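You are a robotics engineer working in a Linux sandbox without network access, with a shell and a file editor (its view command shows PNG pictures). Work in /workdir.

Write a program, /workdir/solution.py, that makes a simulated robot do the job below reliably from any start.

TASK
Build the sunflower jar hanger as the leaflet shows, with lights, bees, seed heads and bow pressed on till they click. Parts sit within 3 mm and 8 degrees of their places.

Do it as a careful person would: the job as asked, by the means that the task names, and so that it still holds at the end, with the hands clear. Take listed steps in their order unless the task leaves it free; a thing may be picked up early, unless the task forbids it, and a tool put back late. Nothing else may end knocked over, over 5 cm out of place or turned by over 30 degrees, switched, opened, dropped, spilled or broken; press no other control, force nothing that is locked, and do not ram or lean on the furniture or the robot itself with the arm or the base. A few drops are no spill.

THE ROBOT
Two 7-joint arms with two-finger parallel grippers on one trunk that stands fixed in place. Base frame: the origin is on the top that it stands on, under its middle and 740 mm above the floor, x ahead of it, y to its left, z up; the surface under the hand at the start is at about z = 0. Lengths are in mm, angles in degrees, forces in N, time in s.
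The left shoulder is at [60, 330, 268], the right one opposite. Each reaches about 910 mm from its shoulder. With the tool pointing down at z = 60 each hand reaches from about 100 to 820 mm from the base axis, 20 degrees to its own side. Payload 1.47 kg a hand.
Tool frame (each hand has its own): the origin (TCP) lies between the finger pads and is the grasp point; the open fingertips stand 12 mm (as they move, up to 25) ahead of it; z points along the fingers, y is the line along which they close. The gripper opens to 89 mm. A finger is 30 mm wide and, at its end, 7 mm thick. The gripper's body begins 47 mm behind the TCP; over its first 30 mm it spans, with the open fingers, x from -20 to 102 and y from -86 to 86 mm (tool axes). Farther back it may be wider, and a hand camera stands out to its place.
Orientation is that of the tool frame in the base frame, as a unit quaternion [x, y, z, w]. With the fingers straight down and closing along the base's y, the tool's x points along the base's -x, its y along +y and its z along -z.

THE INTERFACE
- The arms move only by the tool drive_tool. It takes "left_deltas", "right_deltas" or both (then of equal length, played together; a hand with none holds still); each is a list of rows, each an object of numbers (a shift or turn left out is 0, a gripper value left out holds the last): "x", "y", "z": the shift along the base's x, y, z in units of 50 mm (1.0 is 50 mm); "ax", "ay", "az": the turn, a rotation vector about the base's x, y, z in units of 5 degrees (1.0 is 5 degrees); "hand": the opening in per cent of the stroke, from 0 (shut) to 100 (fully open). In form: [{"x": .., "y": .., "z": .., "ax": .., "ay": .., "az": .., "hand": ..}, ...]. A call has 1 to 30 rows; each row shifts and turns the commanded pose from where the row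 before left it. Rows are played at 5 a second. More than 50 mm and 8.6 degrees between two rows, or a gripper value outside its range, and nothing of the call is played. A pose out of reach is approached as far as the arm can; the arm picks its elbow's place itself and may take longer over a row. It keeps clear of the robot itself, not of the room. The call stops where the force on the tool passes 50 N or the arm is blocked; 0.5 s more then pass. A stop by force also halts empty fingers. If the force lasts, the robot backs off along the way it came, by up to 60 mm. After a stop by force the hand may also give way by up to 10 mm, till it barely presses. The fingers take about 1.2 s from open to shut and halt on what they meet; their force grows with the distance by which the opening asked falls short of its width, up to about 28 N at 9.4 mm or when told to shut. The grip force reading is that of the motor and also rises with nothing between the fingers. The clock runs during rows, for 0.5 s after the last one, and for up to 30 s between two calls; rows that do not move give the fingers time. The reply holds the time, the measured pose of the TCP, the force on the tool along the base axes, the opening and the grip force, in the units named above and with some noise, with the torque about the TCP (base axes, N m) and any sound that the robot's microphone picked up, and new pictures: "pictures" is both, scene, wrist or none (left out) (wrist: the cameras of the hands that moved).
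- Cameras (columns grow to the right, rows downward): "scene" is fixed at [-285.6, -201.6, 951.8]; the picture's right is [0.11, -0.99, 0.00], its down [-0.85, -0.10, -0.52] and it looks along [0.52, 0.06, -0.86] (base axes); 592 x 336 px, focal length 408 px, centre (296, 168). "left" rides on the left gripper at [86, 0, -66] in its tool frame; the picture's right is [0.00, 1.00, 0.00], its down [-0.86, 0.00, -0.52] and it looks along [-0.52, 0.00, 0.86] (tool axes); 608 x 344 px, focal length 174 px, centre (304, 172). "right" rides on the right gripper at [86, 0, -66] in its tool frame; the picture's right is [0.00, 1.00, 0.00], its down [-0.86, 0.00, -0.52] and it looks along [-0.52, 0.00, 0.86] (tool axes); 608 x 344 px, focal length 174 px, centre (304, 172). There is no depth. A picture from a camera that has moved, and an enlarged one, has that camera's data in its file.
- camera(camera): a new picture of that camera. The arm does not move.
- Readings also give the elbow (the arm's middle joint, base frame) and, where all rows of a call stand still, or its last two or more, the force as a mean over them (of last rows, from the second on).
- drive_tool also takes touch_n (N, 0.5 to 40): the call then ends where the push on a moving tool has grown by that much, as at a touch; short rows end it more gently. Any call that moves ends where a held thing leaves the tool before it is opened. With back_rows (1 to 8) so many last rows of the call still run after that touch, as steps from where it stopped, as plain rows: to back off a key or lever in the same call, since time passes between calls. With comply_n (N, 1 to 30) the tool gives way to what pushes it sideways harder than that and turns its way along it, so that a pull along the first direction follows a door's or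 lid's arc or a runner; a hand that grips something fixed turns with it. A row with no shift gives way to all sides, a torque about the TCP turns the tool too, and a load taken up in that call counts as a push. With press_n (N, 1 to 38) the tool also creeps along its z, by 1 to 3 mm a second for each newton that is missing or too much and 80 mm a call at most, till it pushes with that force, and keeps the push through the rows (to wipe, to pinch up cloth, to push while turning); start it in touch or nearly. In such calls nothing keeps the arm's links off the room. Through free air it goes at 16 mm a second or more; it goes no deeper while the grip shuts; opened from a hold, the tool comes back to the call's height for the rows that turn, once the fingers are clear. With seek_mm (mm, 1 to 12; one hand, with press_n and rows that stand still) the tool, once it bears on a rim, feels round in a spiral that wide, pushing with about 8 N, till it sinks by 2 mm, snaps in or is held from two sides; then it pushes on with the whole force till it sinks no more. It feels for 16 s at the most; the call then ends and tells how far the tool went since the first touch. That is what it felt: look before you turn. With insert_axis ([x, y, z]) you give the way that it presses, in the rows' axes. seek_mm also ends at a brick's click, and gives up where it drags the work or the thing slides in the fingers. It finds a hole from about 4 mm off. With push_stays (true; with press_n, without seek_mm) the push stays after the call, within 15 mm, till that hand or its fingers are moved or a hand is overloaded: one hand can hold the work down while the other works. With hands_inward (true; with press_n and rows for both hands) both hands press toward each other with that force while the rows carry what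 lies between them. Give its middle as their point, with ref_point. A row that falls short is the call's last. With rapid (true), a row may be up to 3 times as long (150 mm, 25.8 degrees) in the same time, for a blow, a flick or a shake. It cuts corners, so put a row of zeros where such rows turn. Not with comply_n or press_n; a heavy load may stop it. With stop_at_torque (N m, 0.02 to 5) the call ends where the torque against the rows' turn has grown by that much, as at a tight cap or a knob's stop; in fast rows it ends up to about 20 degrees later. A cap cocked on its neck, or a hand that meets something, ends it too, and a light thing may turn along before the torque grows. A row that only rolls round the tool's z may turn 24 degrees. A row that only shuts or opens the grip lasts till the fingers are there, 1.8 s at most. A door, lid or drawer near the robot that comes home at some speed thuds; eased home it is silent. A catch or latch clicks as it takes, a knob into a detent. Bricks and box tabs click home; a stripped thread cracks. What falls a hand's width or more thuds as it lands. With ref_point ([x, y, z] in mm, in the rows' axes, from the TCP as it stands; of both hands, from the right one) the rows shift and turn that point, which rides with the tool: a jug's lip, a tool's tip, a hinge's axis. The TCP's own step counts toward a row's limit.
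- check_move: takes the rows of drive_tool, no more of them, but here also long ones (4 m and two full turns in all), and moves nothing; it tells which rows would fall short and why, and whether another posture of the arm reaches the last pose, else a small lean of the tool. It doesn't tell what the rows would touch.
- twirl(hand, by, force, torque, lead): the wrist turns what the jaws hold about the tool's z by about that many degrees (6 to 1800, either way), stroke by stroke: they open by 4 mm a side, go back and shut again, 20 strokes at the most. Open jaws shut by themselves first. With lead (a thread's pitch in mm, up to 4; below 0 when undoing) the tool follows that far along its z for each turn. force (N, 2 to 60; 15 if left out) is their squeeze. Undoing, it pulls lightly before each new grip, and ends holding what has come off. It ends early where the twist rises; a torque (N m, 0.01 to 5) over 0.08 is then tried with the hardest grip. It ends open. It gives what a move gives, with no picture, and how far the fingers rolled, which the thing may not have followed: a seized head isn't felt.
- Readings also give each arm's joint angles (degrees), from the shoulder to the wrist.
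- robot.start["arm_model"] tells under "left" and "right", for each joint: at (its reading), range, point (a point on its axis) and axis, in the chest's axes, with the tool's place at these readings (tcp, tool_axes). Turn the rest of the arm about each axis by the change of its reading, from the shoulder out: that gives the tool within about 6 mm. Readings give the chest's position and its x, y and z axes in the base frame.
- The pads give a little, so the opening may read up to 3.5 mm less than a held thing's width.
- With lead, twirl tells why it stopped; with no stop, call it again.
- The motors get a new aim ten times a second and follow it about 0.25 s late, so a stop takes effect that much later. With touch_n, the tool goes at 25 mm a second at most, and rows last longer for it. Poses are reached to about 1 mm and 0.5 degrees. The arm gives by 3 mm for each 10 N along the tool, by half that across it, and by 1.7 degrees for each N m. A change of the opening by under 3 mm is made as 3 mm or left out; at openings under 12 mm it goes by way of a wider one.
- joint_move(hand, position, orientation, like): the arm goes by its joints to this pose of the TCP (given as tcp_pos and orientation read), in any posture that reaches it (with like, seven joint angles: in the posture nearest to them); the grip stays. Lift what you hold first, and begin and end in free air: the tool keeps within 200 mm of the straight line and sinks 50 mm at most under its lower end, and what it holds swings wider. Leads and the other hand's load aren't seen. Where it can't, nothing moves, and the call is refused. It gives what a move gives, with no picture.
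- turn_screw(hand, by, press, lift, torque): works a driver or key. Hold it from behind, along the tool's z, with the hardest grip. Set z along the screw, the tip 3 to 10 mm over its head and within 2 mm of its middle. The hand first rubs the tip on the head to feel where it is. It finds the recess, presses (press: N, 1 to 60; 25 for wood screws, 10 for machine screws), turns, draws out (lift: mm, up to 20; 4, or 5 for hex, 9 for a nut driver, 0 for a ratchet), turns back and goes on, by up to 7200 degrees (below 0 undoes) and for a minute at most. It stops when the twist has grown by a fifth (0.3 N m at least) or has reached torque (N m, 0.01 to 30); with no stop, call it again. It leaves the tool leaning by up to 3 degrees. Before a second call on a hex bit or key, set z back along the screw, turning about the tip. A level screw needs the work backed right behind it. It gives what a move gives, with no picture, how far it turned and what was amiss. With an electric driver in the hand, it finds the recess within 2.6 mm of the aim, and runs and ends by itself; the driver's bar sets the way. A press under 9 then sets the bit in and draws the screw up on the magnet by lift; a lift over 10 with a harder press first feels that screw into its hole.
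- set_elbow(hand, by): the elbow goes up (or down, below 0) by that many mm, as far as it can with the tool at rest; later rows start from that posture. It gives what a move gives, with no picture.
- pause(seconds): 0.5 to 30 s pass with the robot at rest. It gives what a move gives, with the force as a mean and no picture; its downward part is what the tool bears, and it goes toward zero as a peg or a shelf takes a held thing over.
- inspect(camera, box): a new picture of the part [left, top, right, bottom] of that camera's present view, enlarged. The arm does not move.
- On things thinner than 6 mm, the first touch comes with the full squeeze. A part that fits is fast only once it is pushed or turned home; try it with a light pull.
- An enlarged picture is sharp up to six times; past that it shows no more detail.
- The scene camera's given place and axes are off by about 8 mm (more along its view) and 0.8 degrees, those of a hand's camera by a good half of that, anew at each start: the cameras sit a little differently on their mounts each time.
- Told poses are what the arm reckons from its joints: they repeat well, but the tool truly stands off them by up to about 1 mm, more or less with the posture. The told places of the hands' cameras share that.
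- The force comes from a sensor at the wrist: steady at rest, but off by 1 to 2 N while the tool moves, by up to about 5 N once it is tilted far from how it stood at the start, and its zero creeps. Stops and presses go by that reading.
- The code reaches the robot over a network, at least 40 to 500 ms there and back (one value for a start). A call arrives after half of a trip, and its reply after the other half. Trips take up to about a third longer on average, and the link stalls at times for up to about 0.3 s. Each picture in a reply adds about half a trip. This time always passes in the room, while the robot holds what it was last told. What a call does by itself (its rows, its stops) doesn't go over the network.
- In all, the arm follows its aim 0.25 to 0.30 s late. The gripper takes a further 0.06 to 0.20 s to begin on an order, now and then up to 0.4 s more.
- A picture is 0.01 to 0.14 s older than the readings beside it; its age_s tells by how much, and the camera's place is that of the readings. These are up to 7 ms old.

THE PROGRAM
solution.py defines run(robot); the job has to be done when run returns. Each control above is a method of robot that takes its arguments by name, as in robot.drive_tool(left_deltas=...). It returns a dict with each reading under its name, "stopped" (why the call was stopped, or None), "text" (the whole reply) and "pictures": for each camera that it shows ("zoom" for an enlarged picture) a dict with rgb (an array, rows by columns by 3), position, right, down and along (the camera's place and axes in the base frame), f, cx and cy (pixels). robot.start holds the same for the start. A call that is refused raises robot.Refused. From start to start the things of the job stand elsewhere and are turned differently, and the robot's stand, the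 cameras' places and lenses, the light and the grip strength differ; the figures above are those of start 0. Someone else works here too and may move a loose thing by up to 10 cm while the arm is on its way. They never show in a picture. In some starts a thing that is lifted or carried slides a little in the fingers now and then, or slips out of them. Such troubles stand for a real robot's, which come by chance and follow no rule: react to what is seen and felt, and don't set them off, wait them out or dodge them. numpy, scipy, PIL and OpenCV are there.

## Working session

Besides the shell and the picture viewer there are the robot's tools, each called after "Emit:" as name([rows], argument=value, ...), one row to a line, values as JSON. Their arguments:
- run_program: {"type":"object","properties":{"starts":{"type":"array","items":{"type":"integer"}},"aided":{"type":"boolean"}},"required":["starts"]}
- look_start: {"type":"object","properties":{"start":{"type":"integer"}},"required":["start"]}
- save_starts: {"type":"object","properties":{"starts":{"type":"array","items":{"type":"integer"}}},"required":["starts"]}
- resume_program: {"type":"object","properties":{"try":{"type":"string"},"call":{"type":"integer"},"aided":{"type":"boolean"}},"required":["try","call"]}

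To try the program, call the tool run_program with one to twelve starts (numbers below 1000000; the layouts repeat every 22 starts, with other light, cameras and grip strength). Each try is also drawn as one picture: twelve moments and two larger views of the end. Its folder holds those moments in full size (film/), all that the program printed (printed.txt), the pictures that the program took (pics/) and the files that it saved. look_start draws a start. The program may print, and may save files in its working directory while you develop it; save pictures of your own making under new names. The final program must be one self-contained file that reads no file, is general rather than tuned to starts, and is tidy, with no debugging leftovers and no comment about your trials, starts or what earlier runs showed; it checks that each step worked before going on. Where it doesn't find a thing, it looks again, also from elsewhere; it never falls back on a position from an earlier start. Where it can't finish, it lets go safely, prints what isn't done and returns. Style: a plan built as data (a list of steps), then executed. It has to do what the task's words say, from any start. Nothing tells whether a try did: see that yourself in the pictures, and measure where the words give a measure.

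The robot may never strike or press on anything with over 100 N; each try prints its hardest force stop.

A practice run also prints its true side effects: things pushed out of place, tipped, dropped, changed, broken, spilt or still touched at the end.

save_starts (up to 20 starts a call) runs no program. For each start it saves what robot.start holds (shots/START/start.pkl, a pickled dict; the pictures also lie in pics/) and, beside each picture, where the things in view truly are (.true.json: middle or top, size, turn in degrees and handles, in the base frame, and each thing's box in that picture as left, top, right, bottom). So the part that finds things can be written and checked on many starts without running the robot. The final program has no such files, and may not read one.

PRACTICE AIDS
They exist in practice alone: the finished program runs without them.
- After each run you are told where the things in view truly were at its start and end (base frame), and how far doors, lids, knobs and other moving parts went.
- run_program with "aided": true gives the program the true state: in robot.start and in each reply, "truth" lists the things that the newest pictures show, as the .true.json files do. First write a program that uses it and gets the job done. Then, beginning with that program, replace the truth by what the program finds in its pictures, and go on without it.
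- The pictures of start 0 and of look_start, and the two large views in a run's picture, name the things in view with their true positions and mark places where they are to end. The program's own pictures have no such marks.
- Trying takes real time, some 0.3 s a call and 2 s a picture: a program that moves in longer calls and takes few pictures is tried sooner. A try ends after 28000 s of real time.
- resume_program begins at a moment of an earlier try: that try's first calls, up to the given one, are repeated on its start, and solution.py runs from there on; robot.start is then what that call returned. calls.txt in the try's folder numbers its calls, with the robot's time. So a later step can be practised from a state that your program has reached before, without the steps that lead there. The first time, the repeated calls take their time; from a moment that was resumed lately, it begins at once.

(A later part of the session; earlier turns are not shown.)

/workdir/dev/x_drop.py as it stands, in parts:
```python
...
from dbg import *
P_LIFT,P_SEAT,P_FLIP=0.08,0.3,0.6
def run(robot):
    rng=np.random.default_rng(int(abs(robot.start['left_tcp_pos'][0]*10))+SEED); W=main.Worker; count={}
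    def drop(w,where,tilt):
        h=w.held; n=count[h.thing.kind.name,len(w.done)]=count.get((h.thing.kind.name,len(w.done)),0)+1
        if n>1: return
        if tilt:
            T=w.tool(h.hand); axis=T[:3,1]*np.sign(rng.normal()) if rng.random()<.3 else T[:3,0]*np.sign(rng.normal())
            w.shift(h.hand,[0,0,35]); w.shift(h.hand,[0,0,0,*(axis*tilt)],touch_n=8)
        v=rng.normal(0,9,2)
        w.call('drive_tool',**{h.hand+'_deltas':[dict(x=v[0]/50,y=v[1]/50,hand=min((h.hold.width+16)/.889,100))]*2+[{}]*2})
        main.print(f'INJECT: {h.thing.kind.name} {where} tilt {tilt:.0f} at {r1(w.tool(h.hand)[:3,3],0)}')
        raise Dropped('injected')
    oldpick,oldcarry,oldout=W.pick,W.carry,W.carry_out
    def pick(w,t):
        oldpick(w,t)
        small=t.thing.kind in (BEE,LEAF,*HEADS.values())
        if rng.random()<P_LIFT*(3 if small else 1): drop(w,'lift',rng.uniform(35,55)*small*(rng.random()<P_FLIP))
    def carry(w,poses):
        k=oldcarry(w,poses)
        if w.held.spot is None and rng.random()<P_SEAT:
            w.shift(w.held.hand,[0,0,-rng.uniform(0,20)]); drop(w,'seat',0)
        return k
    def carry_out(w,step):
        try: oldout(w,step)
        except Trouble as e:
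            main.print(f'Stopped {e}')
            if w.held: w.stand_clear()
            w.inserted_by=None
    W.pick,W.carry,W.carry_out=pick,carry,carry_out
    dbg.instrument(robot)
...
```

```bash
cd /workdir/dev; python3 - <<'EOF'
s=open('x_drop.py').read()
s=s.replace("P_LIFT,P_SEAT,P_FLIP=0.08,0.3,0.6","P_LIFT,P_SEAT,P_FLIP=0.07,0.28,0.25")
a=s.index("    def carry_out(w,step):"); b=s.index("    W.pick,W.carry,W.carry_out")
s=s[:a]+s[b:].replace("W.pick,W.carry,W.carry_out=pick,carry,carry_out","W.pick,W.carry=pick,carry")
s=s.replace("        if rng.random()<P_LIFT","        if rng.random()<P_LIFT").replace("if w.held.spot is None and rng.random()<P_SEAT:","if w.held.spot is None and rng.random()<P_SEAT*(1 if len(w.done)<13 else 1.5):")
s=s.replace("SEED=0","SEED=1")
open('x_drop.py','w').write(s)
EOF
cp x_drop.py ../solution.py
```

```text
(no output)
```

Emit:
run_program(starts=[3,5,6,9,11,16,20,18], aided=true)

```text
start 3: the program ran to its end; ended at 1900 s after 1286 calls; force stops 2, the hardest at 51 N; side effects: none; picture: runs/035_start3/film.png
truly, at the start (base frame, mm): jar shaped board middle [364.0, -181.0, 27.0], turned -45.0 degrees; wooden leaf middle [693.0, -409.0, 5.0], turned -96.0 degrees; wooden leaf middle [572.0, -181.0, 5.0], turned 157.0 degrees; wooden leaf middle [731.0, -509.0, 5.0], turned -155.0 degrees; large orange petal ring middle [525.0, -368.0, 6.0], turned -34.0 degrees; large yellow petal ring middle [782.0, -282.0, 6.0], turned -161.0 degrees; small orange petal ring middle [533.0, -560.0, 6.0], turned 41.0 degrees; small yellow petal ring middle [850.0, -440.0, 6.0], turned -124.0 degrees; raffia band middle [208.0, -25.0, 6.0], turned -47.0 degrees; welcome plate middle [103.0,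 -105.0, 5.0], turned 40.0 degrees; peg light middle [301.0, 158.0, 6.0], turned 45.0 degrees; peg light middle [124.0, 34.0, 6.0], turned -91.0 degrees; peg light middle [467.0, -32.0, 6.0], turned 53.0 degrees; peg light middle [417.0, 8.0, 6.0], turned -176.0 degrees; resin bee middle [41.0, 160.0, 7.0], turned -49.0 degrees; resin bee middle [175.0, -342.0, 7.0], turned 42.0 degrees
truly, at the end (base frame, mm): jar shaped board middle [365.0, -187.0, 27.0], turned -46.0 degrees; wooden leaf middle [465.0, -197.0, 17.0], turned -25.0 degrees; wooden leaf middle [474.0, -266.0, 17.0], turned 17.0 degrees; wooden leaf middle [354.0, -258.0, 17.0], turned -30.0 degrees; large orange petal ring middle [525.0, -368.0, 6.0], turned -34.0 degrees; large yellow petal ring middle [782.0, -282.0, 6.0], turned -161.0 degrees; small orange petal ring middle [533.0, -560.0, 6.0], turned 41.0 degrees; small yellow petal ring middle [850.0, -440.0, 6.0], turned -124.0 degrees; raffia band middle [274.0, -94.0, 18.0], turned -46.0 degrees; welcome plate middle [277.0, -171.0, 17.0], turned 44.0 degrees; peg light middle [301.0, 158.0, 6.0], turned 45.0 degrees; peg light middle [124.0, 34.0, 6.0], turned -91.0 degrees; peg light middle [208.0, 134.0, 6.0], turned -167.0 degrees; peg light middle [467.0, -32.0, 6.0], turned 53.0 degrees; peg light middle [386.0, -99.0, 18.0], turned -45.0 degrees; resin bee middle [332.0, -133.0, 20.0], turned 135.0 degrees
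Not done: light 1, light 2, light 3, light 4, light 5, large

start 5: the program ran to its end; ended at 2989 s after 1926 calls; force stops 5, the hardest at 55 N; side effects: none; picture: runs/035_start5/film.png
truly, at the start (base frame, mm): jar shaped board middle [362.0, -189.0, 27.0], turned -90.0 degrees; wooden leaf middle [140.0, -206.0, 5.0], turned 6.0 degrees; large orange petal ring middle [257.0, -552.0, 6.0], turned -7.0 degrees; large yellow petal ring middle [631.0, -593.0, 6.0], turned 133.0 degrees; small orange petal ring middle [353.0, -715.0, 6.0], turned -84.0 degrees; small yellow petal ring middle [431.0, -440.0, 6.0], turned -30.0 degrees; raffia band middle [437.0, 28.0, 6.0], turned -94.0 degrees; welcome plate middle [280.0, 340.0, 5.0], turned 134.0 degrees; peg light middle [451.0, 262.0, 6.0], turned -21.0 degrees; peg light middle [197.0, 237.0, 6.0], turned 65.0 degrees; peg light middle [128.0, 30.0, 6.0], turned -147.0 degrees; peg light middle [621.0, 69.0, 6.0], turned 6.0 degrees; peg light middle [506.0, 166.0, 6.0], turned 120.0 degrees; resin bee middle [433.0, 131.0, 7.0], turned 76.0 degrees; resin bee middle [405.0, 358.0, 7.0], turned 0.0 degrees; resin bee middle [324.0, 55.0, 7.0], turned 18.0 degrees
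truly, at the end (base frame, mm): jar shaped board middle [364.0, -191.0, 27.0], turned -90.0 degrees; wooden leaf middle [306.0, -234.0, 17.0], turned 104.0 degrees; wooden leaf middle [428.0, -269.0, 17.0], turned -71.0 degrees; wooden leaf middle [385.0, -325.0, 17.0], turned -28.0 degrees; large orange petal ring middle [257.0, -552.0, 6.0], turned -7.0 degrees; large yellow petal ring middle [631.0, -593.0, 6.0], turned 133.0 degrees; small orange petal ring middle [353.0, -715.0, 6.0], turned -84.0 degrees; small yellow petal ring middle [431.0, -440.0, 6.0], turned -30.0 degrees; raffia band middle [365.0, -61.0, 18.0], turned -90.0 degrees; welcome plate middle [312.0, -118.0, 17.0], turned -1.0 degrees; peg light middle [520.0, -197.0, 6.0], turned 27.0 degrees; peg light middle [516.0, -521.0, 17.0], turned 39.0 degrees; peg light middle [621.0, 69.0, 6.0], turned 6.0 degrees; resin bee middle [287.0, -334.0, 20.0], turned 92.0 degrees; resin bee middle [324.0, -178.0, 20.0], turned 90.0 degrees; resin bee middle [379.0, -131.0, 20.0], turned 90.0 degrees
Not done: light 3, light 4, light 5, large orange ring, smal

start 6: the program ran to its end; ended at 1488 s after 1149 calls; force stops 0; side effects: none; picture: runs/035_start6/film.png
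truly, at the start (base frame, mm): jar shaped board middle [361.0, -200.0, 27.0], turned -91.0 degrees; wooden leaf middle [200.0, -271.0, 5.0], turned 79.0 degrees; wooden leaf middle [386.0, -447.0, 5.0], turned -72.0 degrees; large orange petal ring middle [294.0, -537.0, 6.0], turned -92.0 degrees; large yellow petal ring middle [410.0, -559.0, 6.0], turned -117.0 degrees; small orange petal ring middle [309.0, -677.0, 6.0], turned -16.0 degrees; small yellow petal ring middle [549.0, -496.0, 6.0], turned -87.0 degrees; raffia band middle [325.0, 13.0, 6.0], turned -92.0 degrees; welcome plate middle [556.0, 77.0, 5.0], turned -101.0 degrees; peg light middle [557.0, 84.0, 15.0], turned 45.0 degrees; peg light middle [433.0, 19.0, 6.0], turned 133.0 degrees; peg light middle [506.0, 91.0, 6.0], turned 117.0 degrees; peg light middle [451.0, 236.0, 6.0], turned 74.0 degrees; resin bee middle [478.0, 30.0, 7.0], turned -96.0 degrees; resin bee middle [647.0, 146.0, 7.0], turned 95.0 degrees; resin bee middle [456.0, 281.0, 7.0], turned 66.0 degrees
truly, at the end (base frame, mm): jar shaped board middle [361.0, -200.0, 27.0], turned -91.0 degrees; wooden leaf middle [424.0, -278.0, 17.0], turned 109.0 degrees; wooden leaf middle [382.0, -333.0, 17.0], turned -29.0 degrees; wooden leaf middle [303.0, -242.0, 17.0], turned -76.0 degrees; large orange petal ring middle [294.0, -537.0, 6.0], turned -92.0 degrees; large yellow petal ring middle [410.0, -559.0, 6.0], turned -117.0 degrees; small orange petal ring middle [309.0, -677.0, 6.0], turned -16.0 degrees; small yellow petal ring middle [549.0, -496.0, 6.0], turned -87.0 degrees; raffia band middle [363.0, -70.0, 18.0], turned -91.0 degrees; welcome plate middle [311.0, -127.0, 17.0], turned -1.0 degrees; peg light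 middle [451.0, 236.0, 6.0], turned 74.0 degrees; resin bee middle [621.0, 35.0, 7.0], turned -146.0 degrees; red seed head middle [587.0, -592.0, 6.0], turned 67.0 degrees; brown seed head middle [209.0, -664.0, 6.0], turned -1.0 degrees; gingham bow middle [287.0, 145.0, 8.0], turned 111.0 degrees
/workdir/dev/main.py:1108: RuntimeWarning: invalid value encountered in scalar divide
  STAT.append(np.sqrt(((fine / coarse - 1) ** 2 * face).sum() / face.sum()))
Not done: bee 3, light 1, light 2, light 3, light 4, light 5

start 9: the program ran to its end; ended at 1149 s after 1237 calls; force stops 0; side effects: none; picture: runs/035_start9/film.png
truly, at the start (base frame, mm): jar shaped board middle [384.0, -215.0, 27.0], turned -81.0 degrees; wooden leaf middle [167.0, -199.0, 5.0], turned 89.0 degrees; wooden leaf middle [298.0, -611.0, 5.0], turned 147.0 degrees; wooden leaf middle [518.0, -537.0, 5.0], turned -19.0 degrees; large orange petal ring middle [251.0, -755.0, 6.0], turned 25.0 degrees; large yellow petal ring middle [222.0, -482.0, 6.0], turned -67.0 degrees; small orange petal ring middle [623.0, -672.0, 6.0], turned 179.0 degrees; small yellow petal ring middle [602.0, -492.0, 6.0], turned -175.0 degrees; raffia band middle [289.0, 21.0, 6.0], turned -97.0 degrees; welcome plate middle [299.0, 93.0, 5.0], turned 5.0 degrees; peg light middle [182.0, 102.0, 6.0], turned -137.0 degrees; peg light middle [229.0, 139.0, 6.0], turned -145.0 degrees; peg light middle [287.0, 323.0, 6.0], turned -134.0 degrees; peg light middle [218.0, -102.0, 6.0], turned 135.0 degrees; peg light middle [419.0, 31.0, 6.0], turned 40.0 degrees; resin bee middle [552.0, 88.0, 7.0], turned 60.0 degrees
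truly, at the end (base frame, mm): jar shaped board middle [384.0, -215.0, 27.0], turned -81.0 degrees; wooden leaf middle [426.0, -343.0, 17.0], turned -19.0 degrees; wooden leaf middle [459.0, -281.0, 17.0], turned 119.0 degrees; wooden leaf middle [469.0, -528.0, 13.0], turned 30.0 degrees; large orange petal ring middle [251.0, -755.0, 6.0], turned 25.0 degrees; large yellow petal ring middle [222.0, -482.0, 6.0], turned -67.0 degrees; small orange petal ring middle [623.0, -672.0, 6.0], turned 179.0 degrees; small yellow petal ring middle [602.0, -492.0, 6.0], turned -175.0 degrees; raffia band middle [289.0, 21.0, 6.0], turned -97.0 degrees; welcome plate middle [299.0, 93.0, 5.0], turned 5.0 degrees; peg light middle [182.0, 102.0, 6.0], turned -137.0 degrees; peg light middle [229.0, 139.0, 6.0], turned -145.0 degrees; peg light middle [287.0, 323.0, 6.0], turned -134.0 degrees; peg light middle [419.0, 31.0, 6.0], turned 40.0 degrees; resin bee middle [552.0, 88.0, 7.0], turned 60.0 degrees; resin bee middle [463.0, 118.0, 7.0], turned 102.0 degrees
Not done: leaf 3, welcome plate, raffia band, bee 1, bee 2,

start 11: the program ran to its end; ended at 2533 s after 1760 calls; force stops 0; side effects: none; picture: runs/035_start11/film.png
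truly, at the start (base frame, mm): jar shaped board middle [285.0, -238.0, 27.0], turned -89.0 degrees; wooden leaf middle [233.0, -515.0, 5.0], turned 75.0 degrees; wooden leaf middle [298.0, -616.0, 5.0], turned -70.0 degrees; wooden leaf middle [440.0, -181.0, 5.0], turned -73.0 degrees; large yellow petal ring middle [147.0, -663.0, 6.0], turned -167.0 degrees; small orange petal ring middle [396.0, -624.0, 6.0], turned -104.0 degrees; small yellow petal ring middle [504.0, -603.0, 6.0], turned 45.0 degrees; raffia band middle [260.0, -26.0, 6.0], turned -96.0 degrees; welcome plate middle [223.0, 52.0, 5.0], turned -22.0 degrees; peg light middle [147.0, 241.0, 6.0], turned 109.0 degrees; peg light middle [386.0, 197.0, 6.0], turned -155.0 degrees; peg light middle [223.0, 248.0, 6.0], turned 64.0 degrees; peg light middle [502.0, 76.0, 6.0], turned 8.0 degrees; peg light middle [399.0, 133.0, 6.0], turned 177.0 degrees; resin bee middle [470.0, 228.0, 7.0], turned 48.0 degrees; resin bee middle [452.0, 140.0, 7.0], turned 126.0 degrees
truly, at the end (base frame, mm): jar shaped board middle [294.0, -239.0, 27.0], turned -92.0 degrees; wooden leaf middle [333.0, -332.0, 21.0], turned 132.0 degrees; wooden leaf middle [356.0, -318.0, 17.0], turned -72.0 degrees; wooden leaf middle [235.0, -281.0, 17.0], turned 104.0 degrees; large orange petal ring middle [330.0, -251.0, 28.0], turned 120.0 degrees; large yellow petal ring middle [330.0, -252.0, 40.0], turned -22.0 degrees; small orange petal ring middle [260.0, -337.0, 28.0], turned 176.0 degrees; small yellow petal ring middle [260.0, -337.0, 40.0], turned 178.0 degrees; raffia band middle [298.0, -109.0, 18.0], turned 88.0 degrees; welcome plate middle [244.0, -164.0, 17.0], turned -2.0 degrees; peg light middle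 [209.0, -222.0, 21.0], turned 128.0 degrees; peg light middle [370.0, -387.0, 21.0], turned -18.0 degrees; peg light middle [204.0, -318.0, 21.0], turned -103.0 degrees; peg light middle [384.0, -287.0, 21.0], turned -71.0 degrees; peg light middle [380.0, -195.0, 21.0], turned 73.0 degrees; resin bee middle [255.0, -225.0, 20.0], turned 89.0 degrees
/workdir/dev/main.py:1108: RuntimeWarning: invalid value encountered in scalar divide
  STAT.append(np.sqrt(((fine / coarse - 1) ** 2 * face).sum() / face.sum()))

start 16: the program ran to its end; ended at 2637 s after 1864 calls; force stops 13, the hardest at 55 N; side effects: none; picture: runs/035_start16/film.png
truly, at the start (base frame, mm): jar shaped board middle [321.0, -202.0, 27.0], turned 88.0 degrees; wooden leaf middle [180.0, -511.0, 5.0], turned 86.0 degrees; wooden leaf middle [478.0, -305.0, 5.0], turned -163.0 degrees; wooden leaf middle [289.0, -428.0, 5.0], turned -4.0 degrees; large orange petal ring middle [305.0, -525.0, 6.0], turned -93.0 degrees; large yellow petal ring middle [414.0, -478.0, 6.0], turned 96.0 degrees; small orange petal ring middle [489.0, -710.0, 6.0], turned 121.0 degrees; small yellow petal ring middle [600.0, -476.0, 6.0], turned -16.0 degrees; raffia band middle [323.0, 30.0, 6.0], turned 85.0 degrees; welcome plate middle [581.0, 260.0, 5.0], turned -115.0 degrees; peg light middle [192.0, 105.0, 6.0], turned 163.0 degrees; peg light middle [479.0, 78.0, 6.0], turned 110.0 degrees; peg light middle [435.0, 62.0, 6.0], turned -176.0 degrees; peg light middle [224.0, 267.0, 6.0], turned 144.0 degrees; peg light middle [491.0, -129.0, 6.0], turned 27.0 degrees; resin bee middle [458.0, 335.0, 7.0], turned 125.0 degrees
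truly, at the end (base frame, mm): jar shaped board middle [325.0, -219.0, 27.0], turned 82.0 degrees; wooden leaf middle [388.0, -185.0, 17.0], turned -83.0 degrees; wooden leaf middle [273.0, -134.0, 17.0], turned -78.0 degrees; wooden leaf middle [322.0, -84.0, 17.0], turned 144.0 degrees; large orange petal ring middle [305.0, -525.0, 6.0], turned -93.0 degrees; large yellow petal ring middle [414.0, -478.0, 6.0], turned 96.0 degrees; small orange petal ring middle [489.0, -710.0, 6.0], turned 121.0 degrees; small yellow petal ring middle [600.0, -476.0, 6.0], turned -16.0 degrees; raffia band middle [306.0, -348.0, 18.0], turned 82.0 degrees; welcome plate middle [366.0, -298.0, 17.0], turned 171.0 degrees; peg light middle [170.0, -164.0, 6.0], turned -169.0 degrees; peg light middle [241.0, -161.0, 21.0], turned -23.0 degrees; peg light middle [258.0, -266.0, 18.0], turned 48.0 degrees; peg light middle [175.0, 9.0, 6.0], turned -63.0 degrees; peg light middle [235.0, -253.0, 21.0], turned -24.0 degrees; resin bee middle [302.0, -277.0, 20.0], turned -98.0 degrees
Not done: light 3, light 4, light 5, large orange ring, smal

start 20: the program ran to its end; ended at 1448 s after 1254 calls; force stops 0; side effects: none; picture: runs/035_start20/film.png
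truly, at the start (base frame, mm): jar shaped board middle [295.0, -167.0, 27.0], turned 174.0 degrees; wooden leaf middle [473.0, -484.0, 5.0], turned -149.0 degrees; wooden leaf middle [150.0, -478.0, 5.0], turned -169.0 degrees; wooden leaf middle [331.0, -376.0, 5.0], turned -128.0 degrees; large orange petal ring middle [311.0, -718.0, 6.0], turned 151.0 degrees; large yellow petal ring middle [209.0, -376.0, 6.0], turned -8.0 degrees; small orange petal ring middle [455.0, -709.0, 6.0], turned 70.0 degrees; small yellow petal ring middle [403.0, -592.0, 6.0], turned -37.0 degrees; raffia band middle [280.0, 20.0, 6.0], turned 98.0 degrees; welcome plate middle [523.0, 230.0, 5.0], turned -22.0 degrees; peg light middle [446.0, 300.0, 6.0], turned 24.0 degrees; peg light middle [474.0, 61.0, 6.0], turned 161.0 degrees; peg light middle [487.0, 4.0, 6.0], turned -9.0 degrees; peg light middle [587.0, 304.0, 6.0], turned 76.0 degrees; peg light middle [420.0, 4.0, 6.0], turned 139.0 degrees; resin bee middle [133.0, 74.0, 7.0], turned 54.0 degrees
truly, at the end (base frame, mm): jar shaped board middle [296.0, -167.0, 27.0], turned 174.0 degrees; wooden leaf middle [259.0, -104.0, 17.0], turned -171.0 degrees; wooden leaf middle [161.0, -174.0, 17.0], turned -124.0 degrees; wooden leaf middle [212.0, -222.0, 17.0], turned -166.0 degrees; large orange petal ring middle [311.0, -718.0, 6.0], turned 151.0 degrees; large yellow petal ring middle [209.0, -376.0, 6.0], turned -8.0 degrees; small orange petal ring middle [455.0, -709.0, 6.0], turned 70.0 degrees; small yellow petal ring middle [403.0, -592.0, 6.0], turned -37.0 degrees; raffia band middle [425.0, -181.0, 18.0], turned 174.0 degrees; welcome plate middle [374.0, -123.0, 17.0], turned -97.0 degrees; peg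 light middle [446.0, 300.0, 6.0], turned 24.0 degrees; peg light middle [474.0, 61.0, 6.0], turned 161.0 degrees; peg light middle [487.0, 4.0, 6.0], turned -9.0 degrees; peg light middle [587.0, 304.0, 6.0], turned 76.0 degrees; peg light middle [420.0, 4.0, 6.0], turned 139.0 degrees; resin bee middle [60.0, -19.0, 10.0], turned -128.0 degrees
/workdir/dev/main.py:1108: RuntimeWarning: invalid value encountered in scalar divide
  STAT.append(np.sqrt(((fine / coarse - 1) ** 2 * face).sum() / face.sum()))
Not done: bee 3, light 1, light 2, light 3, light 4, light 5

start 18: the program ran to its end; ended at 1586 s after 1244 calls; force stops 0; side effects: none; picture: runs/035_start18/film.png
truly, at the start (base frame, mm): jar shaped board middle [316.0, 270.0, 27.0], turned -174.0 degrees; wooden leaf middle [102.0, 30.0, 5.0], turned 110.0 degrees; wooden leaf middle [615.0, -112.0, 5.0], turned 127.0 degrees; wooden leaf middle [479.0, 38.0, 5.0], turned -113.0 degrees; large orange petal ring middle [378.0, 63.0, 6.0], turned 159.0 degrees; large yellow petal ring middle [427.0, -58.0, 6.0], turned -173.0 degrees; small orange petal ring middle [319.0, -255.0, 6.0], turned 144.0 degrees; small yellow petal ring middle [474.0, -163.0, 6.0], turned 72.0 degrees; raffia band middle [314.0, 430.0, 6.0], turned -86.0 degrees; welcome plate middle [211.0, 507.0, 5.0], turned -15.0 degrees; peg light middle [538.0, 464.0, 6.0], turned -12.0 degrees; peg light middle [541.0, 521.0, 6.0], turned -23.0 degrees; peg light middle [434.0, 481.0, 6.0], turned 154.0 degrees; peg light middle [249.0, 628.0, 6.0], turned -174.0 degrees; peg light middle [222.0, 519.0, 15.0], turned 46.0 degrees; resin bee middle [440.0, 669.0, 7.0], turned 127.0 degrees
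truly, at the end (base frame, mm): jar shaped board middle [334.0, 271.0, 27.0], turned -173.0 degrees; wooden leaf middle [204.0, 234.0, 17.0], turned -111.0 degrees; wooden leaf middle [266.0, 199.0, 17.0], turned -153.0 degrees; wooden leaf middle [285.0, 324.0, 17.0], turned -158.0 degrees; large orange petal ring middle [378.0, 63.0, 6.0], turned 159.0 degrees; large yellow petal ring middle [427.0, -58.0, 6.0], turned -173.0 degrees; small orange petal ring middle [319.0, -255.0, 6.0], turned 144.0 degrees; small yellow petal ring middle [474.0, -163.0, 6.0], turned 72.0 degrees; raffia band middle [463.0, 287.0, 18.0], turned -173.0 degrees; welcome plate middle [401.0, 332.0, 17.0], turned -83.0 degrees; peg light middle [538.0, 464.0, 6.0], turned -12.0 degrees; peg light middle [541.0, 521.0, 6.0], turned -23.0 degrees; peg light middle [434.0, 481.0, 6.0], turned 154.0 degrees; peg light middle [249.0, 628.0, 6.0], turned -174.0 degrees; peg light middle [95.0, 538.0, 17.0], turned 105.0 degrees; resin bee middle [149.0, 365.0, 9.0], turned 55.0 degrees
Not done: bee 3, light 1, light 2, light 3, light 4, light 5
```

```bash
cd /workdir/dev; cp final_v1.py ../solution.py; python3 drops.py 035; cat raw.py | cut -c1-250
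```

```text
== 035_start11
   115 leaf 1 : DROP-lift P(z4 l0)
   244 welcome plate : DROP-seat P(z16 l0) gone P(z16 l0)
   329 raffia band : DROP-seat P(z9 l14)> nodown P(z11 l12)> gone P(z6 l0)> P(z5 l0)
   467 bee 1 : DROP-lift P(z7 l0)
   828 light 4 : P(z17 l0) DROP-seat P(z28 l0) gone P(z25 l33) gone P(z22 l5) gone P(z26 l36) gone P(z23 l11) shifted
   954 light 5 : P(z17 l0) gone P(z18 l40) unseen DROP-seat P(z18 l89)> P(z6 l89)> P(z17 l0) gone P(z20 l34) gone P(z14 l28) gone P(z14 l44) gone P(z17 l0)
   1244 small orange ring : DROP-seat P(z40 l50)
   1307 large yellow ring : DROP-seat none+++ P(z25 l12) shifted
   1475 red seed head : DROP-seat P(z6 l1)> P(z18 l80)> P(z6 l0)
   1655 bow : DROP-seat P(z31 l0) noroom none P(z31 l0)
== 035_start16
   137 leaf 3 : DROP-seat P(z16 l0)
   200 welcome plate : P(z4 l0) DROP-seat P(z22 l12)
   485 light 1 : P(z17 l0) DROP-seat P(z6 l89)> P(z17 l0) gone P(z19 l33) unseen+ P(z17 l0) gone P(z6 l89)> P(z17 l0)
   704 light 2 : P(z17 l0) gone P(z15 l31) unseen+ P(z17 l0) gone P(z6 l89)> P(z17 l0) gone P(z19 l33) gone P(z20 l51) DROP-seat P(z6 l89)> P(z17 l0) gone P(z15 l30) nosit P(z18 l89)> P(z17 l0) gone P(z19 l32) shifted nosit P(z18 l89)> P(z17 l0)
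   1184 light 3 : P(z17 l0) gone P(z19 l34) nosit P(z18 l89)> P(z17 l0) gone P(z14 l32) gone P(z14 l49) DROP-seat P(z6 l89)> P(z17 l0) gone P(z16 l30) gone P(z11 l4) gone P(z16 l35) gone P(z12 l6) gone P(z16  ... gone P(z18 l36) shifted FAILED
== 035_start18
   107 leaf 1 : DROP-lift P(z9 l2)
   229 leaf 3 : noroom P(z4 l0)> P(z4 l0) SLIP P(z4 l0)> P(z8 l2)
   489 bee 2 : DROP-seat P(z23 l34)> P(z7 l0)
   584 bee 3 : DROP-seat none+++++++++++++ NOTFOUND none+++++++++++++ NOTFOUND none+++++++++++++ NOTFOUND FAILED
== 035_start20
   226 raffia band : DROP-seat none++ P(z32 l5)
   338 bee 1 : DROP-lift P(z7 l0)
   407 bee 2 : DROP-seat P(z22 l90)> P(z7 l0)
   514 bee 3 : stopped none+++++++++++++ NOTFOUND none+++++++++++++ NOTFOUND none+++++++++++++ NOTFOUND FAILED
== 035_start3
   62 leaf 1 : P(z4 l0) DROP-seat P(z21 l2)> P(z4 l0)
   276 welcome plate : DROP-seat P(z17 l0)
   345 raffia band : DROP-seat P(z11 l22)> P(z6 l0)
   451 bee 1 : DROP-seat P(z18 l12)
   618 light 1 : P(z17 l0) DROP-lift P(z17 l0) gone P(z18 l32) shifted nosit P(z18 l89)> P(z17 l0) gone P(z15 l34) nosit P(z18 l89)> gone P(z18 l89)> gone P(z18 l89)> gone P(z18 l89)> gone P(z18 l89)> gone P ... > gone P(z18 l89)> gone FAILED
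== 035_start5
   59 leaf 1 : P(z4 l0) DROP-seat P(z22 l36)> P(z4 l0) SLIP P(z4 l0)
   199 leaf 2 : DROP-seat P(z16 l0) gone P(z16 l0)> P(z12 l2)
   385 welcome plate : P(z4 l0) DROP-seat P(z22 l11)
   499 bee 1 : DROP-seat P(z19 l0)
   573 bee 2 : DROP-seat P(z19 l0)> SLIP P(z7 l0)
   889 light 2 : SLIP P(z6 l89)> P(z17 l0) gone P(z17 l33) gone P(z13 l2) DROP-seat P(z6 l89)> P(z17 l0) gone P(z19 l34) unseen+ P(z17 l0) gone P(z6 l89)> P(z17 l0) gone P(z18 l34) unseen+ P(z17 l0) gone P(z ... 6) nosit P(z18 l89)> P(z17 l0)
   1604 light 3 : DROP-lift P(z6 l89)> P(z17 l0) gone P(z16 l29) shifted nosit P(z18 l89)> P(z17 l0) gone P(z15 l33) gone P(z17 l0) gone P(z16 l33) gone P(z19 l41) gone P(z13 l9) gone P(z11 l35) gone P(z17 l2 ... 6) gone P(z15 l37) gone FAILED
== 035_start6
   61 leaf 1 : P(z4 l0) DROP-lift P(z4 l0)
   340 bee 1 : DROP-seat P(z7 l0)
   416 bee 2 : DROP-lift P(z22 l90)> nodown P(z21 l86)> P(z10 l90)> P(z7 l0)
   563 bee 3 : NOTFOUND none+++++++++++++ NOTFOUND none+++++++++++++ NOTFOUND FAILED
== 035_start9
   102 leaf 2 : P(z4 l0) DROP-seat P(z4 l0)
   213 leaf 3 : none++++++++ stopped none++++++++++++ stopped none++++++ P(z12 l17) gone none+++++++++++++ NOTFOUND none+++++++++++++ NOTFOUND none+ stopped none+++++++++++++ NOTFOUND FAILED
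"raw.py out x y r scale  files.. : crops of saved stock pictures round a point"
from dbg import *
def crop(f,c,r,size=330,over=True):
    d=undump(f); p=unpack(d['pics'][-1]); pts=box((c[0]-r,c[1]-r,10),(c[0]+r,c[1]+r,40)); q=p.crop(pts,0,1e9)
    out=np.zeros((size,size,3),np.uint8)
    if q is None: return out
    k=size/max(q.rgb.shape[:2]); im=cv2.resize(q.rgb[...,::-1],None,fx=k,fy=k,interpolation=cv2.INTER_CUBIC)[:size,:size].copy()
    for t in d.get('found',[d.get('thing')])*over:
        for a in edges(q,t.kind.shape,t.pose,2.5)[1]: cv2.circle(im,tuple(np.int32(((a+.5)*k-.5)*16)),9,(255,0,255),-1,cv2.LINE_AA,4)
    out[:im.shape[0],:im.shape[1]]=im; cv2.putText(out,f.split('start')[1].replace('/st/',' ')[:-4],(2,14),0,0.5,(0,0,255),1); return out
def after(run,n,k=1,kind='stock'): return [f for f in sorted(glob.glob(f'/workdir/runs/{run}/st/*_{kind}.pkl')) if int(f.split('/')[-1][:4])>=n][:k]
def sheet(ims,cols=5):
    while len(ims)%cols: ims.append(0*ims[0])
    cv2.imwrite('/workdir/v/m.png',np.vstack([np.hstack(ims[i:i+cols]) for i in range(0,len(ims),cols)]))
```

```bash
cd /workdir/runs; grep -n "stopped on\|STEP bee 3\|STEP leaf 3" 035_start9/trace.txt 035_start20/trace.txt | grep -v PRINT | cut -c1-330; awk -F'[][ ]' '$2+0>=195 && $2+0<=300' 035_start9/trace.txt | cut -c1-250 | head -40
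```

```text
035_start9/trace.txt:37:[213 246s] STEP leaf 3 real 285
035_start9/trace.txt:62:[373 406s] TROUBLE Trouble the left arm was stopped on its way: it fell short
035_start9/trace.txt:89:[536 575s] TROUBLE Trouble the left arm was stopped on its way: it fell short
035_start9/trace.txt:172:[1031 988s] TROUBLE Trouble the right arm was stopped on its way: it fell short
035_start20/trace.txt:30:[144 151s] STEP leaf 3 real 177
035_start20/trace.txt:125:[514 604s] STEP bee 3 real 670
035_start20/trace.txt:138:[597 690s] TROUBLE Trouble the left arm was stopped on its way: it fell short
[199 233s]   held q0.95 n 1 moved [-1.2, 0.2, 1.6, 0.4, -0.2, 0.1] w 26.0 leaf@[426.3, -342.1, 36.4] y-19.3 l0.5 T[426.0, -342.0, 37.0] y-19.0 tilt0 z[32.0, 42.0]
[200 233s]   board q1.07 n 1 moved [-0.3, -0.5, -0.1] [0.09, 0.03, -0.06]
[203 239s]   lower F 4 left -0.3 off [-0.2, -0.2] F [0.3, 0.3, 0.2]
[203 239s]   in True at [-0.2, -0.2, -0.3]
[206 240s]   sits leaf 2 True q0.86 rel [0.9, -0.3, 0.8, 0.4, -0.3, -0.1] leaf@[427.7, -343.7, 16.7] y-18.9 l0.7 T[426.0, -343.0, 17.0] y-19.0 tilt0 z[12.0, 21.0]
[212 246s]   board q1.03 n 1 moved [0.3, 0.4, 0.2] [-0.0, -0.0, 0.0]
[213 246s]   CHECK leaf 2 True q0.93 rel [0.1, -0.1, 0.5, 0.5, -0.2, -0.1] leaf@[427.3, -342.9, 16.7] y-18.9 l0.7 T[426.0, -343.0, 17.0] y-19.0 tilt0 z[12.0, 21.0]
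[213 246s] STEP leaf 3 real 285
[213 246s]  plan leaf 3 cpu0 leaf@[411.7, -387.9, 11.5] y-178.5 l42.3 right c5.0 tilt23 open 72 ease 0.0  -> [470.0, -533.0]
[219 253s]   stock [412.0, -388.0] 84.7000000211197 cpu2 found ['leaf@[411.3, -388.4, 13.0] y-178.4 l41.8 T[411.0, -388.0, 12.0] y2.0 tilt138 z[-3.0, 28.0]', 'red seed head@[390.7, -457.0, 6.0] y-2.2 l0.0 '] unk 0 known 17
[225 264s]   picked w 60.1
[229 268s]   stock [468.0, -529.0] 120 cpu0 found [] unk 0 known 16
[231 274s]   lower F 2 left -2.7 off [0.0, -0.0] F [0.4, 0.2, 0.1]
[250 282s]   stock [479.0, -516.0] 444.0 cpu9 found ['large orange ring[253.0, -754.0]', 'large yellow ring[223.0, -482.0]', 'small orange ring[624.0, -671.0]', 'small yellow ring[603.0, -492.0]', 'red seed head[391.0, -457.0]', 'brown seed head[496.
[250 282s]  plan leaf 3 cpu0 None
[265 296s]   stock [25.0, -620.0] 444.0 cpu5 found ['large yellow ring@[221.0, -481.6, 6.0] y10.0 l0.0 T[222.0, -482.0, 6.0] y-67.0 tilt0 z[0.0, 12.0]'] unk 13212 known 16
[265 296s]  plan leaf 3 cpu0 None
[280 305s]   stock [178.0, -535.0] 444.0 cpu7 found ['large orange ring[252.0, -756.0]', 'large yellow ring[222.0, -482.0]', 'red seed head[391.0, -457.0]', 'leaf[472.0, -527.0]ASLANT'] unk 93 known 17
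[280 305s]  plan leaf 3 cpu0 None
[296 319s]   stock [111.0, 98.0] 444.0 cpu11 found ['rack[382.0, 163.0]', 'band[288.0, 24.0]', 'plate[299.0, 96.0]', 'bee[463.0, 122.0]', 'bow[258.0, 220.0]', 'light[419.0, 34.0]', 'light[287.0, 326.0]', 'light[229.0, 141.0]', 'light[182.0, 104.0]'] 
[296 319s]  plan leaf 3 cpu0 None
```

```bash
cd /workdir/runs; awk -F'[][ ]' '$2+0>=405 && $2+0<=640' 035_start6/trace.txt | cut -c1-270 | grep -v "board q\|lower F\|  in True"| head -60
```

```text
[411 519s]   PRESS bee 1 right clicks 1 maxF 19
[416 522s]   CHECK bee 1 True q1.04 rel [0.1, 0.0, -0.1, 0.2, -0.0, 0.4] bee@[376.6, -140.2, 19.3] y-90.4 l0.2 T[399.0, -167.0, 21.0] y-69.0 tilt90 z[9.0, 32.0]
[416 522s] STEP bee 2 real 531
[416 522s]  plan bee 2 cpu0 bee@[648.9, 145.3, 7.3] y-85.5 l0.0 left c7.3 tilt14 open 26 ease 0.0  
[424 536s]   stock [649.0, 145.0] 71.0 cpu1 found ['bee@[647.9, 145.8, 7.3] y-85.7 l0.0 T[647.0, 146.0, 7.0] y95.0 tilt0 z[0.0, 15.0]'] unk 0 known 15
[433 550s] PRINT INJECT: bee lift tilt 48 at [620.0, 170.0, 126.0]
[433 550s] PRINT bee 2: injected
[433 550s] TROUBLE Dropped injected
[451 559s]   stock [617.0, 179.0] 444.0 cpu5 found ['bee[622.0, 35.0]', 'light[451.0, 237.0]', 'light[506.0, 91.0]', 'light[434.0, 20.0]'] unk 241 known 15
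[451 559s]  plan bee 2 cpu1 bee@[401.5, -167.7, 21.5] y110.8 l90.0 left c4.4 tilt0 open 27 ease 0.0  -> [73.0, -144.0]
[457 574s]   stock [401.0, -168.0] 71.0 cpu2 found ['bee@[400.9, -165.3, 21.1] y110.5 l85.8 T[399.0, -167.0, 21.0] y-69.0 tilt90 z[9.0, 32.0]'] unk 0 known 15
[461 582s] PRINT bee 2: the fingers can't get down beside the bee
[461 582s] TROUBLE Trouble the fingers can't get down beside the bee
[462 583s]  plan bee 2 cpu1 bee@[400.9, -165.3, 21.1] y110.5 l85.8 left c6.0 tilt12 open 27 ease 0.0  -> [225.0, 34.0]
[467 591s]   stock [401.0, -165.0] 71.0 cpu2 found ['bee@[401.1, -167.6, 21.5] y110.7 l90.0 T[399.0, -167.0, 21.0] y-69.0 tilt90 z[9.0, 32.0]'] unk 0 known 15
[473 602s]   picked w 14.7
[477 607s]   stock [233.0, 34.0] 120 cpu0 found [] unk 0 known 14
[482 616s]  plan bee 2 cpu0 bee@[232.8, 34.5, 9.6] y-90.0 l90.0 left c6.8 tilt64 open 43 ease 0.0  -> [225.0, 44.0]
[489 625s]   stock [233.0, 34.0] 71.0 cpu2 found ['bee@[234.4, 34.1, 9.6] y-91.6 l90.0 T[235.0, 33.0, 9.0] y90.0 tilt90 z[-3.0, 20.0]'] unk 0 known 15
[495 636s]   picked w 31.7
[500 642s]   stock [225.0, 47.0] 120 cpu0 found [] unk 0 known 14
[521 657s]   stock [226.0, 64.0] 444.0 cpu16 found ['rack[384.0, 160.0]', 'bee[622.0, 35.0]', 'bow[290.0, 143.0]', 'light[174.0, -178.0]', 'light[434.0, 20.0]', 'light[451.0, 237.0]', 'bee[227.0, 42.0]', 'light[172.0, -68.0]'] unk 888 known 15
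[521 657s]  plan bee 2 cpu0 bee@[226.6, 42.3, 7.4] y-9.2 l0.0 right c3.2 tilt0 open 31 ease 0.0  
[530 688s]   stock [227.0, 42.0] 71.0 cpu1 found ['bee@[226.0, 41.3, 7.3] y-10.3 l0.0 T[226.0, 43.0, 7.0] y170.0 tilt0 z[0.0, 15.0]'] unk 0 known 15
[536 698s]   picked w 18.9
[541 704s]   held q1.04 n 1 moved [-0.6, 0.3, -0.1, 0.0, 0.0, 0.7] w 18.9 bee@[322.0, -187.1, 36.5] y-91.6 l0.6 T[322.0, -186.0, 37.0] y88.0 tilt0 z[29.0, 44.0]
[548 710s]   sits bee 2 True q1.03 rel [-0.3, 0.4, 1.5, -0.1, 0.4, -0.2] bee@[322.0, -187.4, 20.6] y-91.0 l0.4 T[322.0, -187.0, 21.0] y89.0 tilt0 z[13.0, 28.0]
[550 713s]   pressplan right tilt0 ease 0.0
[558 726s]   PRESS bee 2 right clicks 1 maxF 28
[563 729s]   CHECK bee 2 True q1.02 rel [-0.3, -0.0, 0.5, 0.0, 0.3, -0.2] bee@[321.7, -187.2, 19.5] y-91.0 l0.3 T[321.0, -187.0, 20.0] y89.0 tilt0 z[12.0, 27.0]
[563 729s] STEP bee 3 real 760
[563 729s]  plan bee 3 cpu2 None
[580 741s]   stock [139.0, 276.0] 444.0 cpu6 found ['bow@[289.7, 142.3, 8.2] y111.2 l0.0 ', 'light@[171.7, -68.6, 6.2] y-85.8 l89.0 T[171.0, -68.0, 6.0] y-180.0 tilt89 z[-2.0, 14.0]'] unk 631 known 14
[580 741s]  plan bee 3 cpu2 None
[594 759s]   stock [-25.0, -712.0] 444.0 cpu7 found ['large orange ring[294.0, -538.0]', 'small orange ring[309.0, -678.0]', 'brown seed head[210.0, -664.0]'] unk 1063 known 14
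[594 759s]  plan bee 3 cpu2 None
[607 774s]   stock [574.0, -810.0] 444.0 cpu3 found ['large yellow ring@[410.7, -560.5, 6.0] y11.5 l0.0 T[410.0, -559.0, 6.0] y-117.0 tilt0 z[0.0, 12.0]', 'small orange ring@[309.2, -678.3, 6.0] y9.9 l0.0 T[309.0, -677.0, 6.0] y-16.0 tilt0 z[0.0, 12.0]'] unk 0 known 14
[607 774s]  plan bee 3 cpu2 None
[623 790s]   stock [707.0, 148.0] 444.0 cpu3 found ['light@[505.9, 89.3, 6.2] y26.1 l89.0 T[506.0, 91.0, 6.0] y117.0 tilt89 z[-3.0, 16.0]'] unk 80 known 14
[623 790s]  plan bee 3 cpu2 None
[635 804s]   stock [-10.0, 398.0] 444.0 cpu5 found [] unk 612 known 14
[635 804s]  plan bee 3 cpu2 None
```

```bash
cd /workdir/runs; awk -F'[][ ]' '$2+0>=336 && $2+0<=600' 035_start20/trace.txt | cut -c1-240 | grep -v "board q\|lower F\|  in True\|press\|PRESS\|sits\|held q"| head -34; echo; awk -F'[][ ]' '$2+0>=584 && $2+0<=660' 035_start18/trace.txt | cut -c1-240 | head -14
```

```text
[338 369s]   CHECK raffia band True q0.97 rel [-0.3, -0.1, 0.7, 0.8, 0.1, -0.1] band@[423.8, -181.7, 18.3] y173.7 l0.8 T[425.0, -181.0, 18.0] y174.0 tilt0 z[12.0, 23.0]
[338 369s] STEP bee 1 real 414
[338 369s]  plan bee 1 cpu1 bee@[132.7, 72.8, 7.3] y-125.9 l0.0 right c2.0 tilt0 open 31 ease 0.0  
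[344 377s]   stock [133.0, 73.0] 71.0 cpu0 found ['bee@[132.0, 74.1, 7.3] y-125.6 l0.0 T[133.0, 74.0, 7.0] y54.0 tilt0 z[0.0, 15.0]'] unk 0 known 16
[351 387s] PRINT INJECT: bee lift tilt 0 at [116.0, 72.0, 86.0]
[351 387s] PRINT bee 1: injected
[351 387s] TROUBLE Dropped injected
[368 394s]   stock [125.0, 75.0] 444.0 cpu13 found ['rack[382.0, 159.0]', 'bee[448.0, 215.0]', 'bow[214.0, 324.0]', 'bee[523.0, 48.0]', 'light[486.0, 3.0]', 'light[473.0, 60.0]', 'light[445.0, 298.0]', 'light[419.0, 2.0]'] unk 108 known 15
[368 394s]  plan bee 1 cpu0 bee@[523.0, 47.8, 7.3] y-166.9 l0.0 right c1.7 tilt0 open 31 ease 0.0  
[374 417s]   stock [523.0, 48.0] 71.0 cpu2 found ['bee[523.0, 49.0]', 'light[473.0, 61.0]', 'light[486.0, 4.0]'] unk 0 known 15
[380 427s]   picked w 18.7
[407 458s]   CHECK bee 1 True q1.03 rel [-0.2, -0.1, 0.3, -0.0, 0.1, -0.1] bee@[353.5, -187.0, 19.4] y173.6 l0.1 T[354.0, -187.0, 20.0] y-7.0 tilt0 z[12.0, 27.0]
[407 458s] STEP bee 2 real 509
[407 458s]  plan bee 2 cpu0 bee@[447.6, 215.5, 7.3] y-51.8 l0.0 right c1.7 tilt0 open 31 ease 0.0  
[413 465s]   stock [448.0, 215.0] 71.0 cpu1 found ['bee@[447.5, 216.0, 7.3] y-52.0 l0.0 '] unk 0 known 14
[419 475s]   picked w 18.7
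[422 480s] PRINT INJECT: bee seat tilt 0 at [318.0, -127.0, 91.0]
[422 480s] PRINT bee 2: injected
[422 480s] TROUBLE Dropped injected
[438 488s]   stock [306.0, -134.0] 444.0 cpu13 found ['rack[381.0, 159.0]', 'large yellow ring[208.0, -376.0]', 'bee[56.0, -20.0]ASLANT', 'bee[312.0, -110.0]', 'light[486.0, 4.0]', 'light[472.0, 61.0]', 'light[418.0, 3.0]'] unk 62 known 15
[438 488s]  plan bee 2 cpu0 bee@[311.9, -110.4, 21.5] y-174.0 l90.0 right c9.8 tilt45 open 38 ease 0.0  -> [245.0, 35.0]
[445 513s]   stock [312.0, -110.0] 71.0 cpu2 found ['bee@[312.1, -110.6, 21.5] y-173.9 l90.0 '] unk 8 known 15
[451 524s]   picked w 31.7
[455 529s]   stock [245.0, 31.0] 120 cpu0 found [] unk 0 known 14
[475 543s]   stock [246.0, 16.0] 444.0 cpu10 found ['rack[382.0, 159.0]', 'bow[214.0, 324.0]', 'light[486.0, 3.0]', 'light[445.0, 298.0]', 'bee[244.0, 35.0]', 'light[473.0, 60.0]', 'light[418.0, 2.0]'] unk 72 known 14
[475 543s]  plan bee 2 cpu0 bee@[244.5, 35.4, 7.4] y12.5 l0.0 right c2.0 tilt0 open 31 ease 0.0  
[481 562s]   stock [244.0, 35.0] 71.0 cpu1 found ['bee@[244.6, 35.9, 7.3] y12.4 l0.0 '] unk 0 known 14
[487 572s]   picked w 18.7
[514 604s]   CHECK bee 2 True q1.04 rel [0.1, 0.0, 0.2, -0.0, -0.2, 0.3] bee@[311.3, -128.8, 19.5] y174.0 l0.2 
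[514 604s] STEP bee 3 real 670
[514 604s]  plan bee 3 cpu0 None
[531 611s]   stock [128.0, -555.0] 444.0 cpu9 found ['large orange ring[311.0, -718.0]', 'large yellow ring[208.0, -376.0]', 'small orange ring[455.0, -709.0]', 'small yellow ring[403.0, -592.0]', 'red seed head[376.0, -460.0]', 'brown seed
[531 611s]  plan bee 3 cpu0 None
[548 638s]   stock [695.0, 198.0] 444.0 cpu2 found ['light[474.0, 60.0]', 'light[588.0, 304.0]', 'light[447.0, 299.0]'] unk 0 known 13

[584 793s]   CHECK bee 2 True q1.05 rel [0.1, 0.0, 0.2, 0.0, -0.2, 0.4] bee@[342.2, 312.2, 19.5] y-172.6 l0.2 
[584 793s] STEP bee 3 real 841
[584 793s]  plan bee 3 cpu0 bee@[438.6, 668.5, 7.3] y-53.6 l0.0 left c7.3 tilt27 open 31 ease 0.0  
[594 808s]   stock [439.0, 669.0] 71.0 cpu1 found ['bee@[440.3, 668.8, 7.4] y-53.3 l0.0 T[440.0, 669.0, 7.0] y127.0 tilt0 z[0.0, 15.0]'] unk 0 known 13
[600 819s]   picked w 18.8
[603 824s] PRINT INJECT: bee seat tilt 0 at [187.0, 350.0, 102.0]
[603 824s] PRINT bee 3: injected
[603 824s] TROUBLE Dropped injected
[620 833s]   stock [216.0, 359.0] 444.0 cpu6 found ['large orange ring[380.0, 62.0]', 'bee[152.0, 364.0]', 'light[77.0, 552.0]', 'light[248.0, 628.0]', 'light[538.0, 465.0]', 'light[541.0, 522.0]', 'light[94.0, 537.0]'] unk 6 known 14
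[620 833s]  plan bee 3 cpu2 None
[635 847s]   stock [574.0, 690.0] 444.0 cpu4 found ['bow[399.0, 761.0]', 'light[539.0, 464.0]', 'light[541.0, 521.0]', 'light[435.0, 481.0]'] unk 6 known 15
[635 847s]  plan bee 3 cpu2 None
[644 859s]   stock [64.0, 718.0] 444.0 cpu6 found ['rack[385.0, 562.0]', 'bow[400.0, 764.0]', 'bee[154.0, 360.0]ASLANT', 'light[95.0, 538.0]', 'light[250.0, 630.0]'] unk 0 known 14
[644 859s]  plan bee 3 cpu2 None
```

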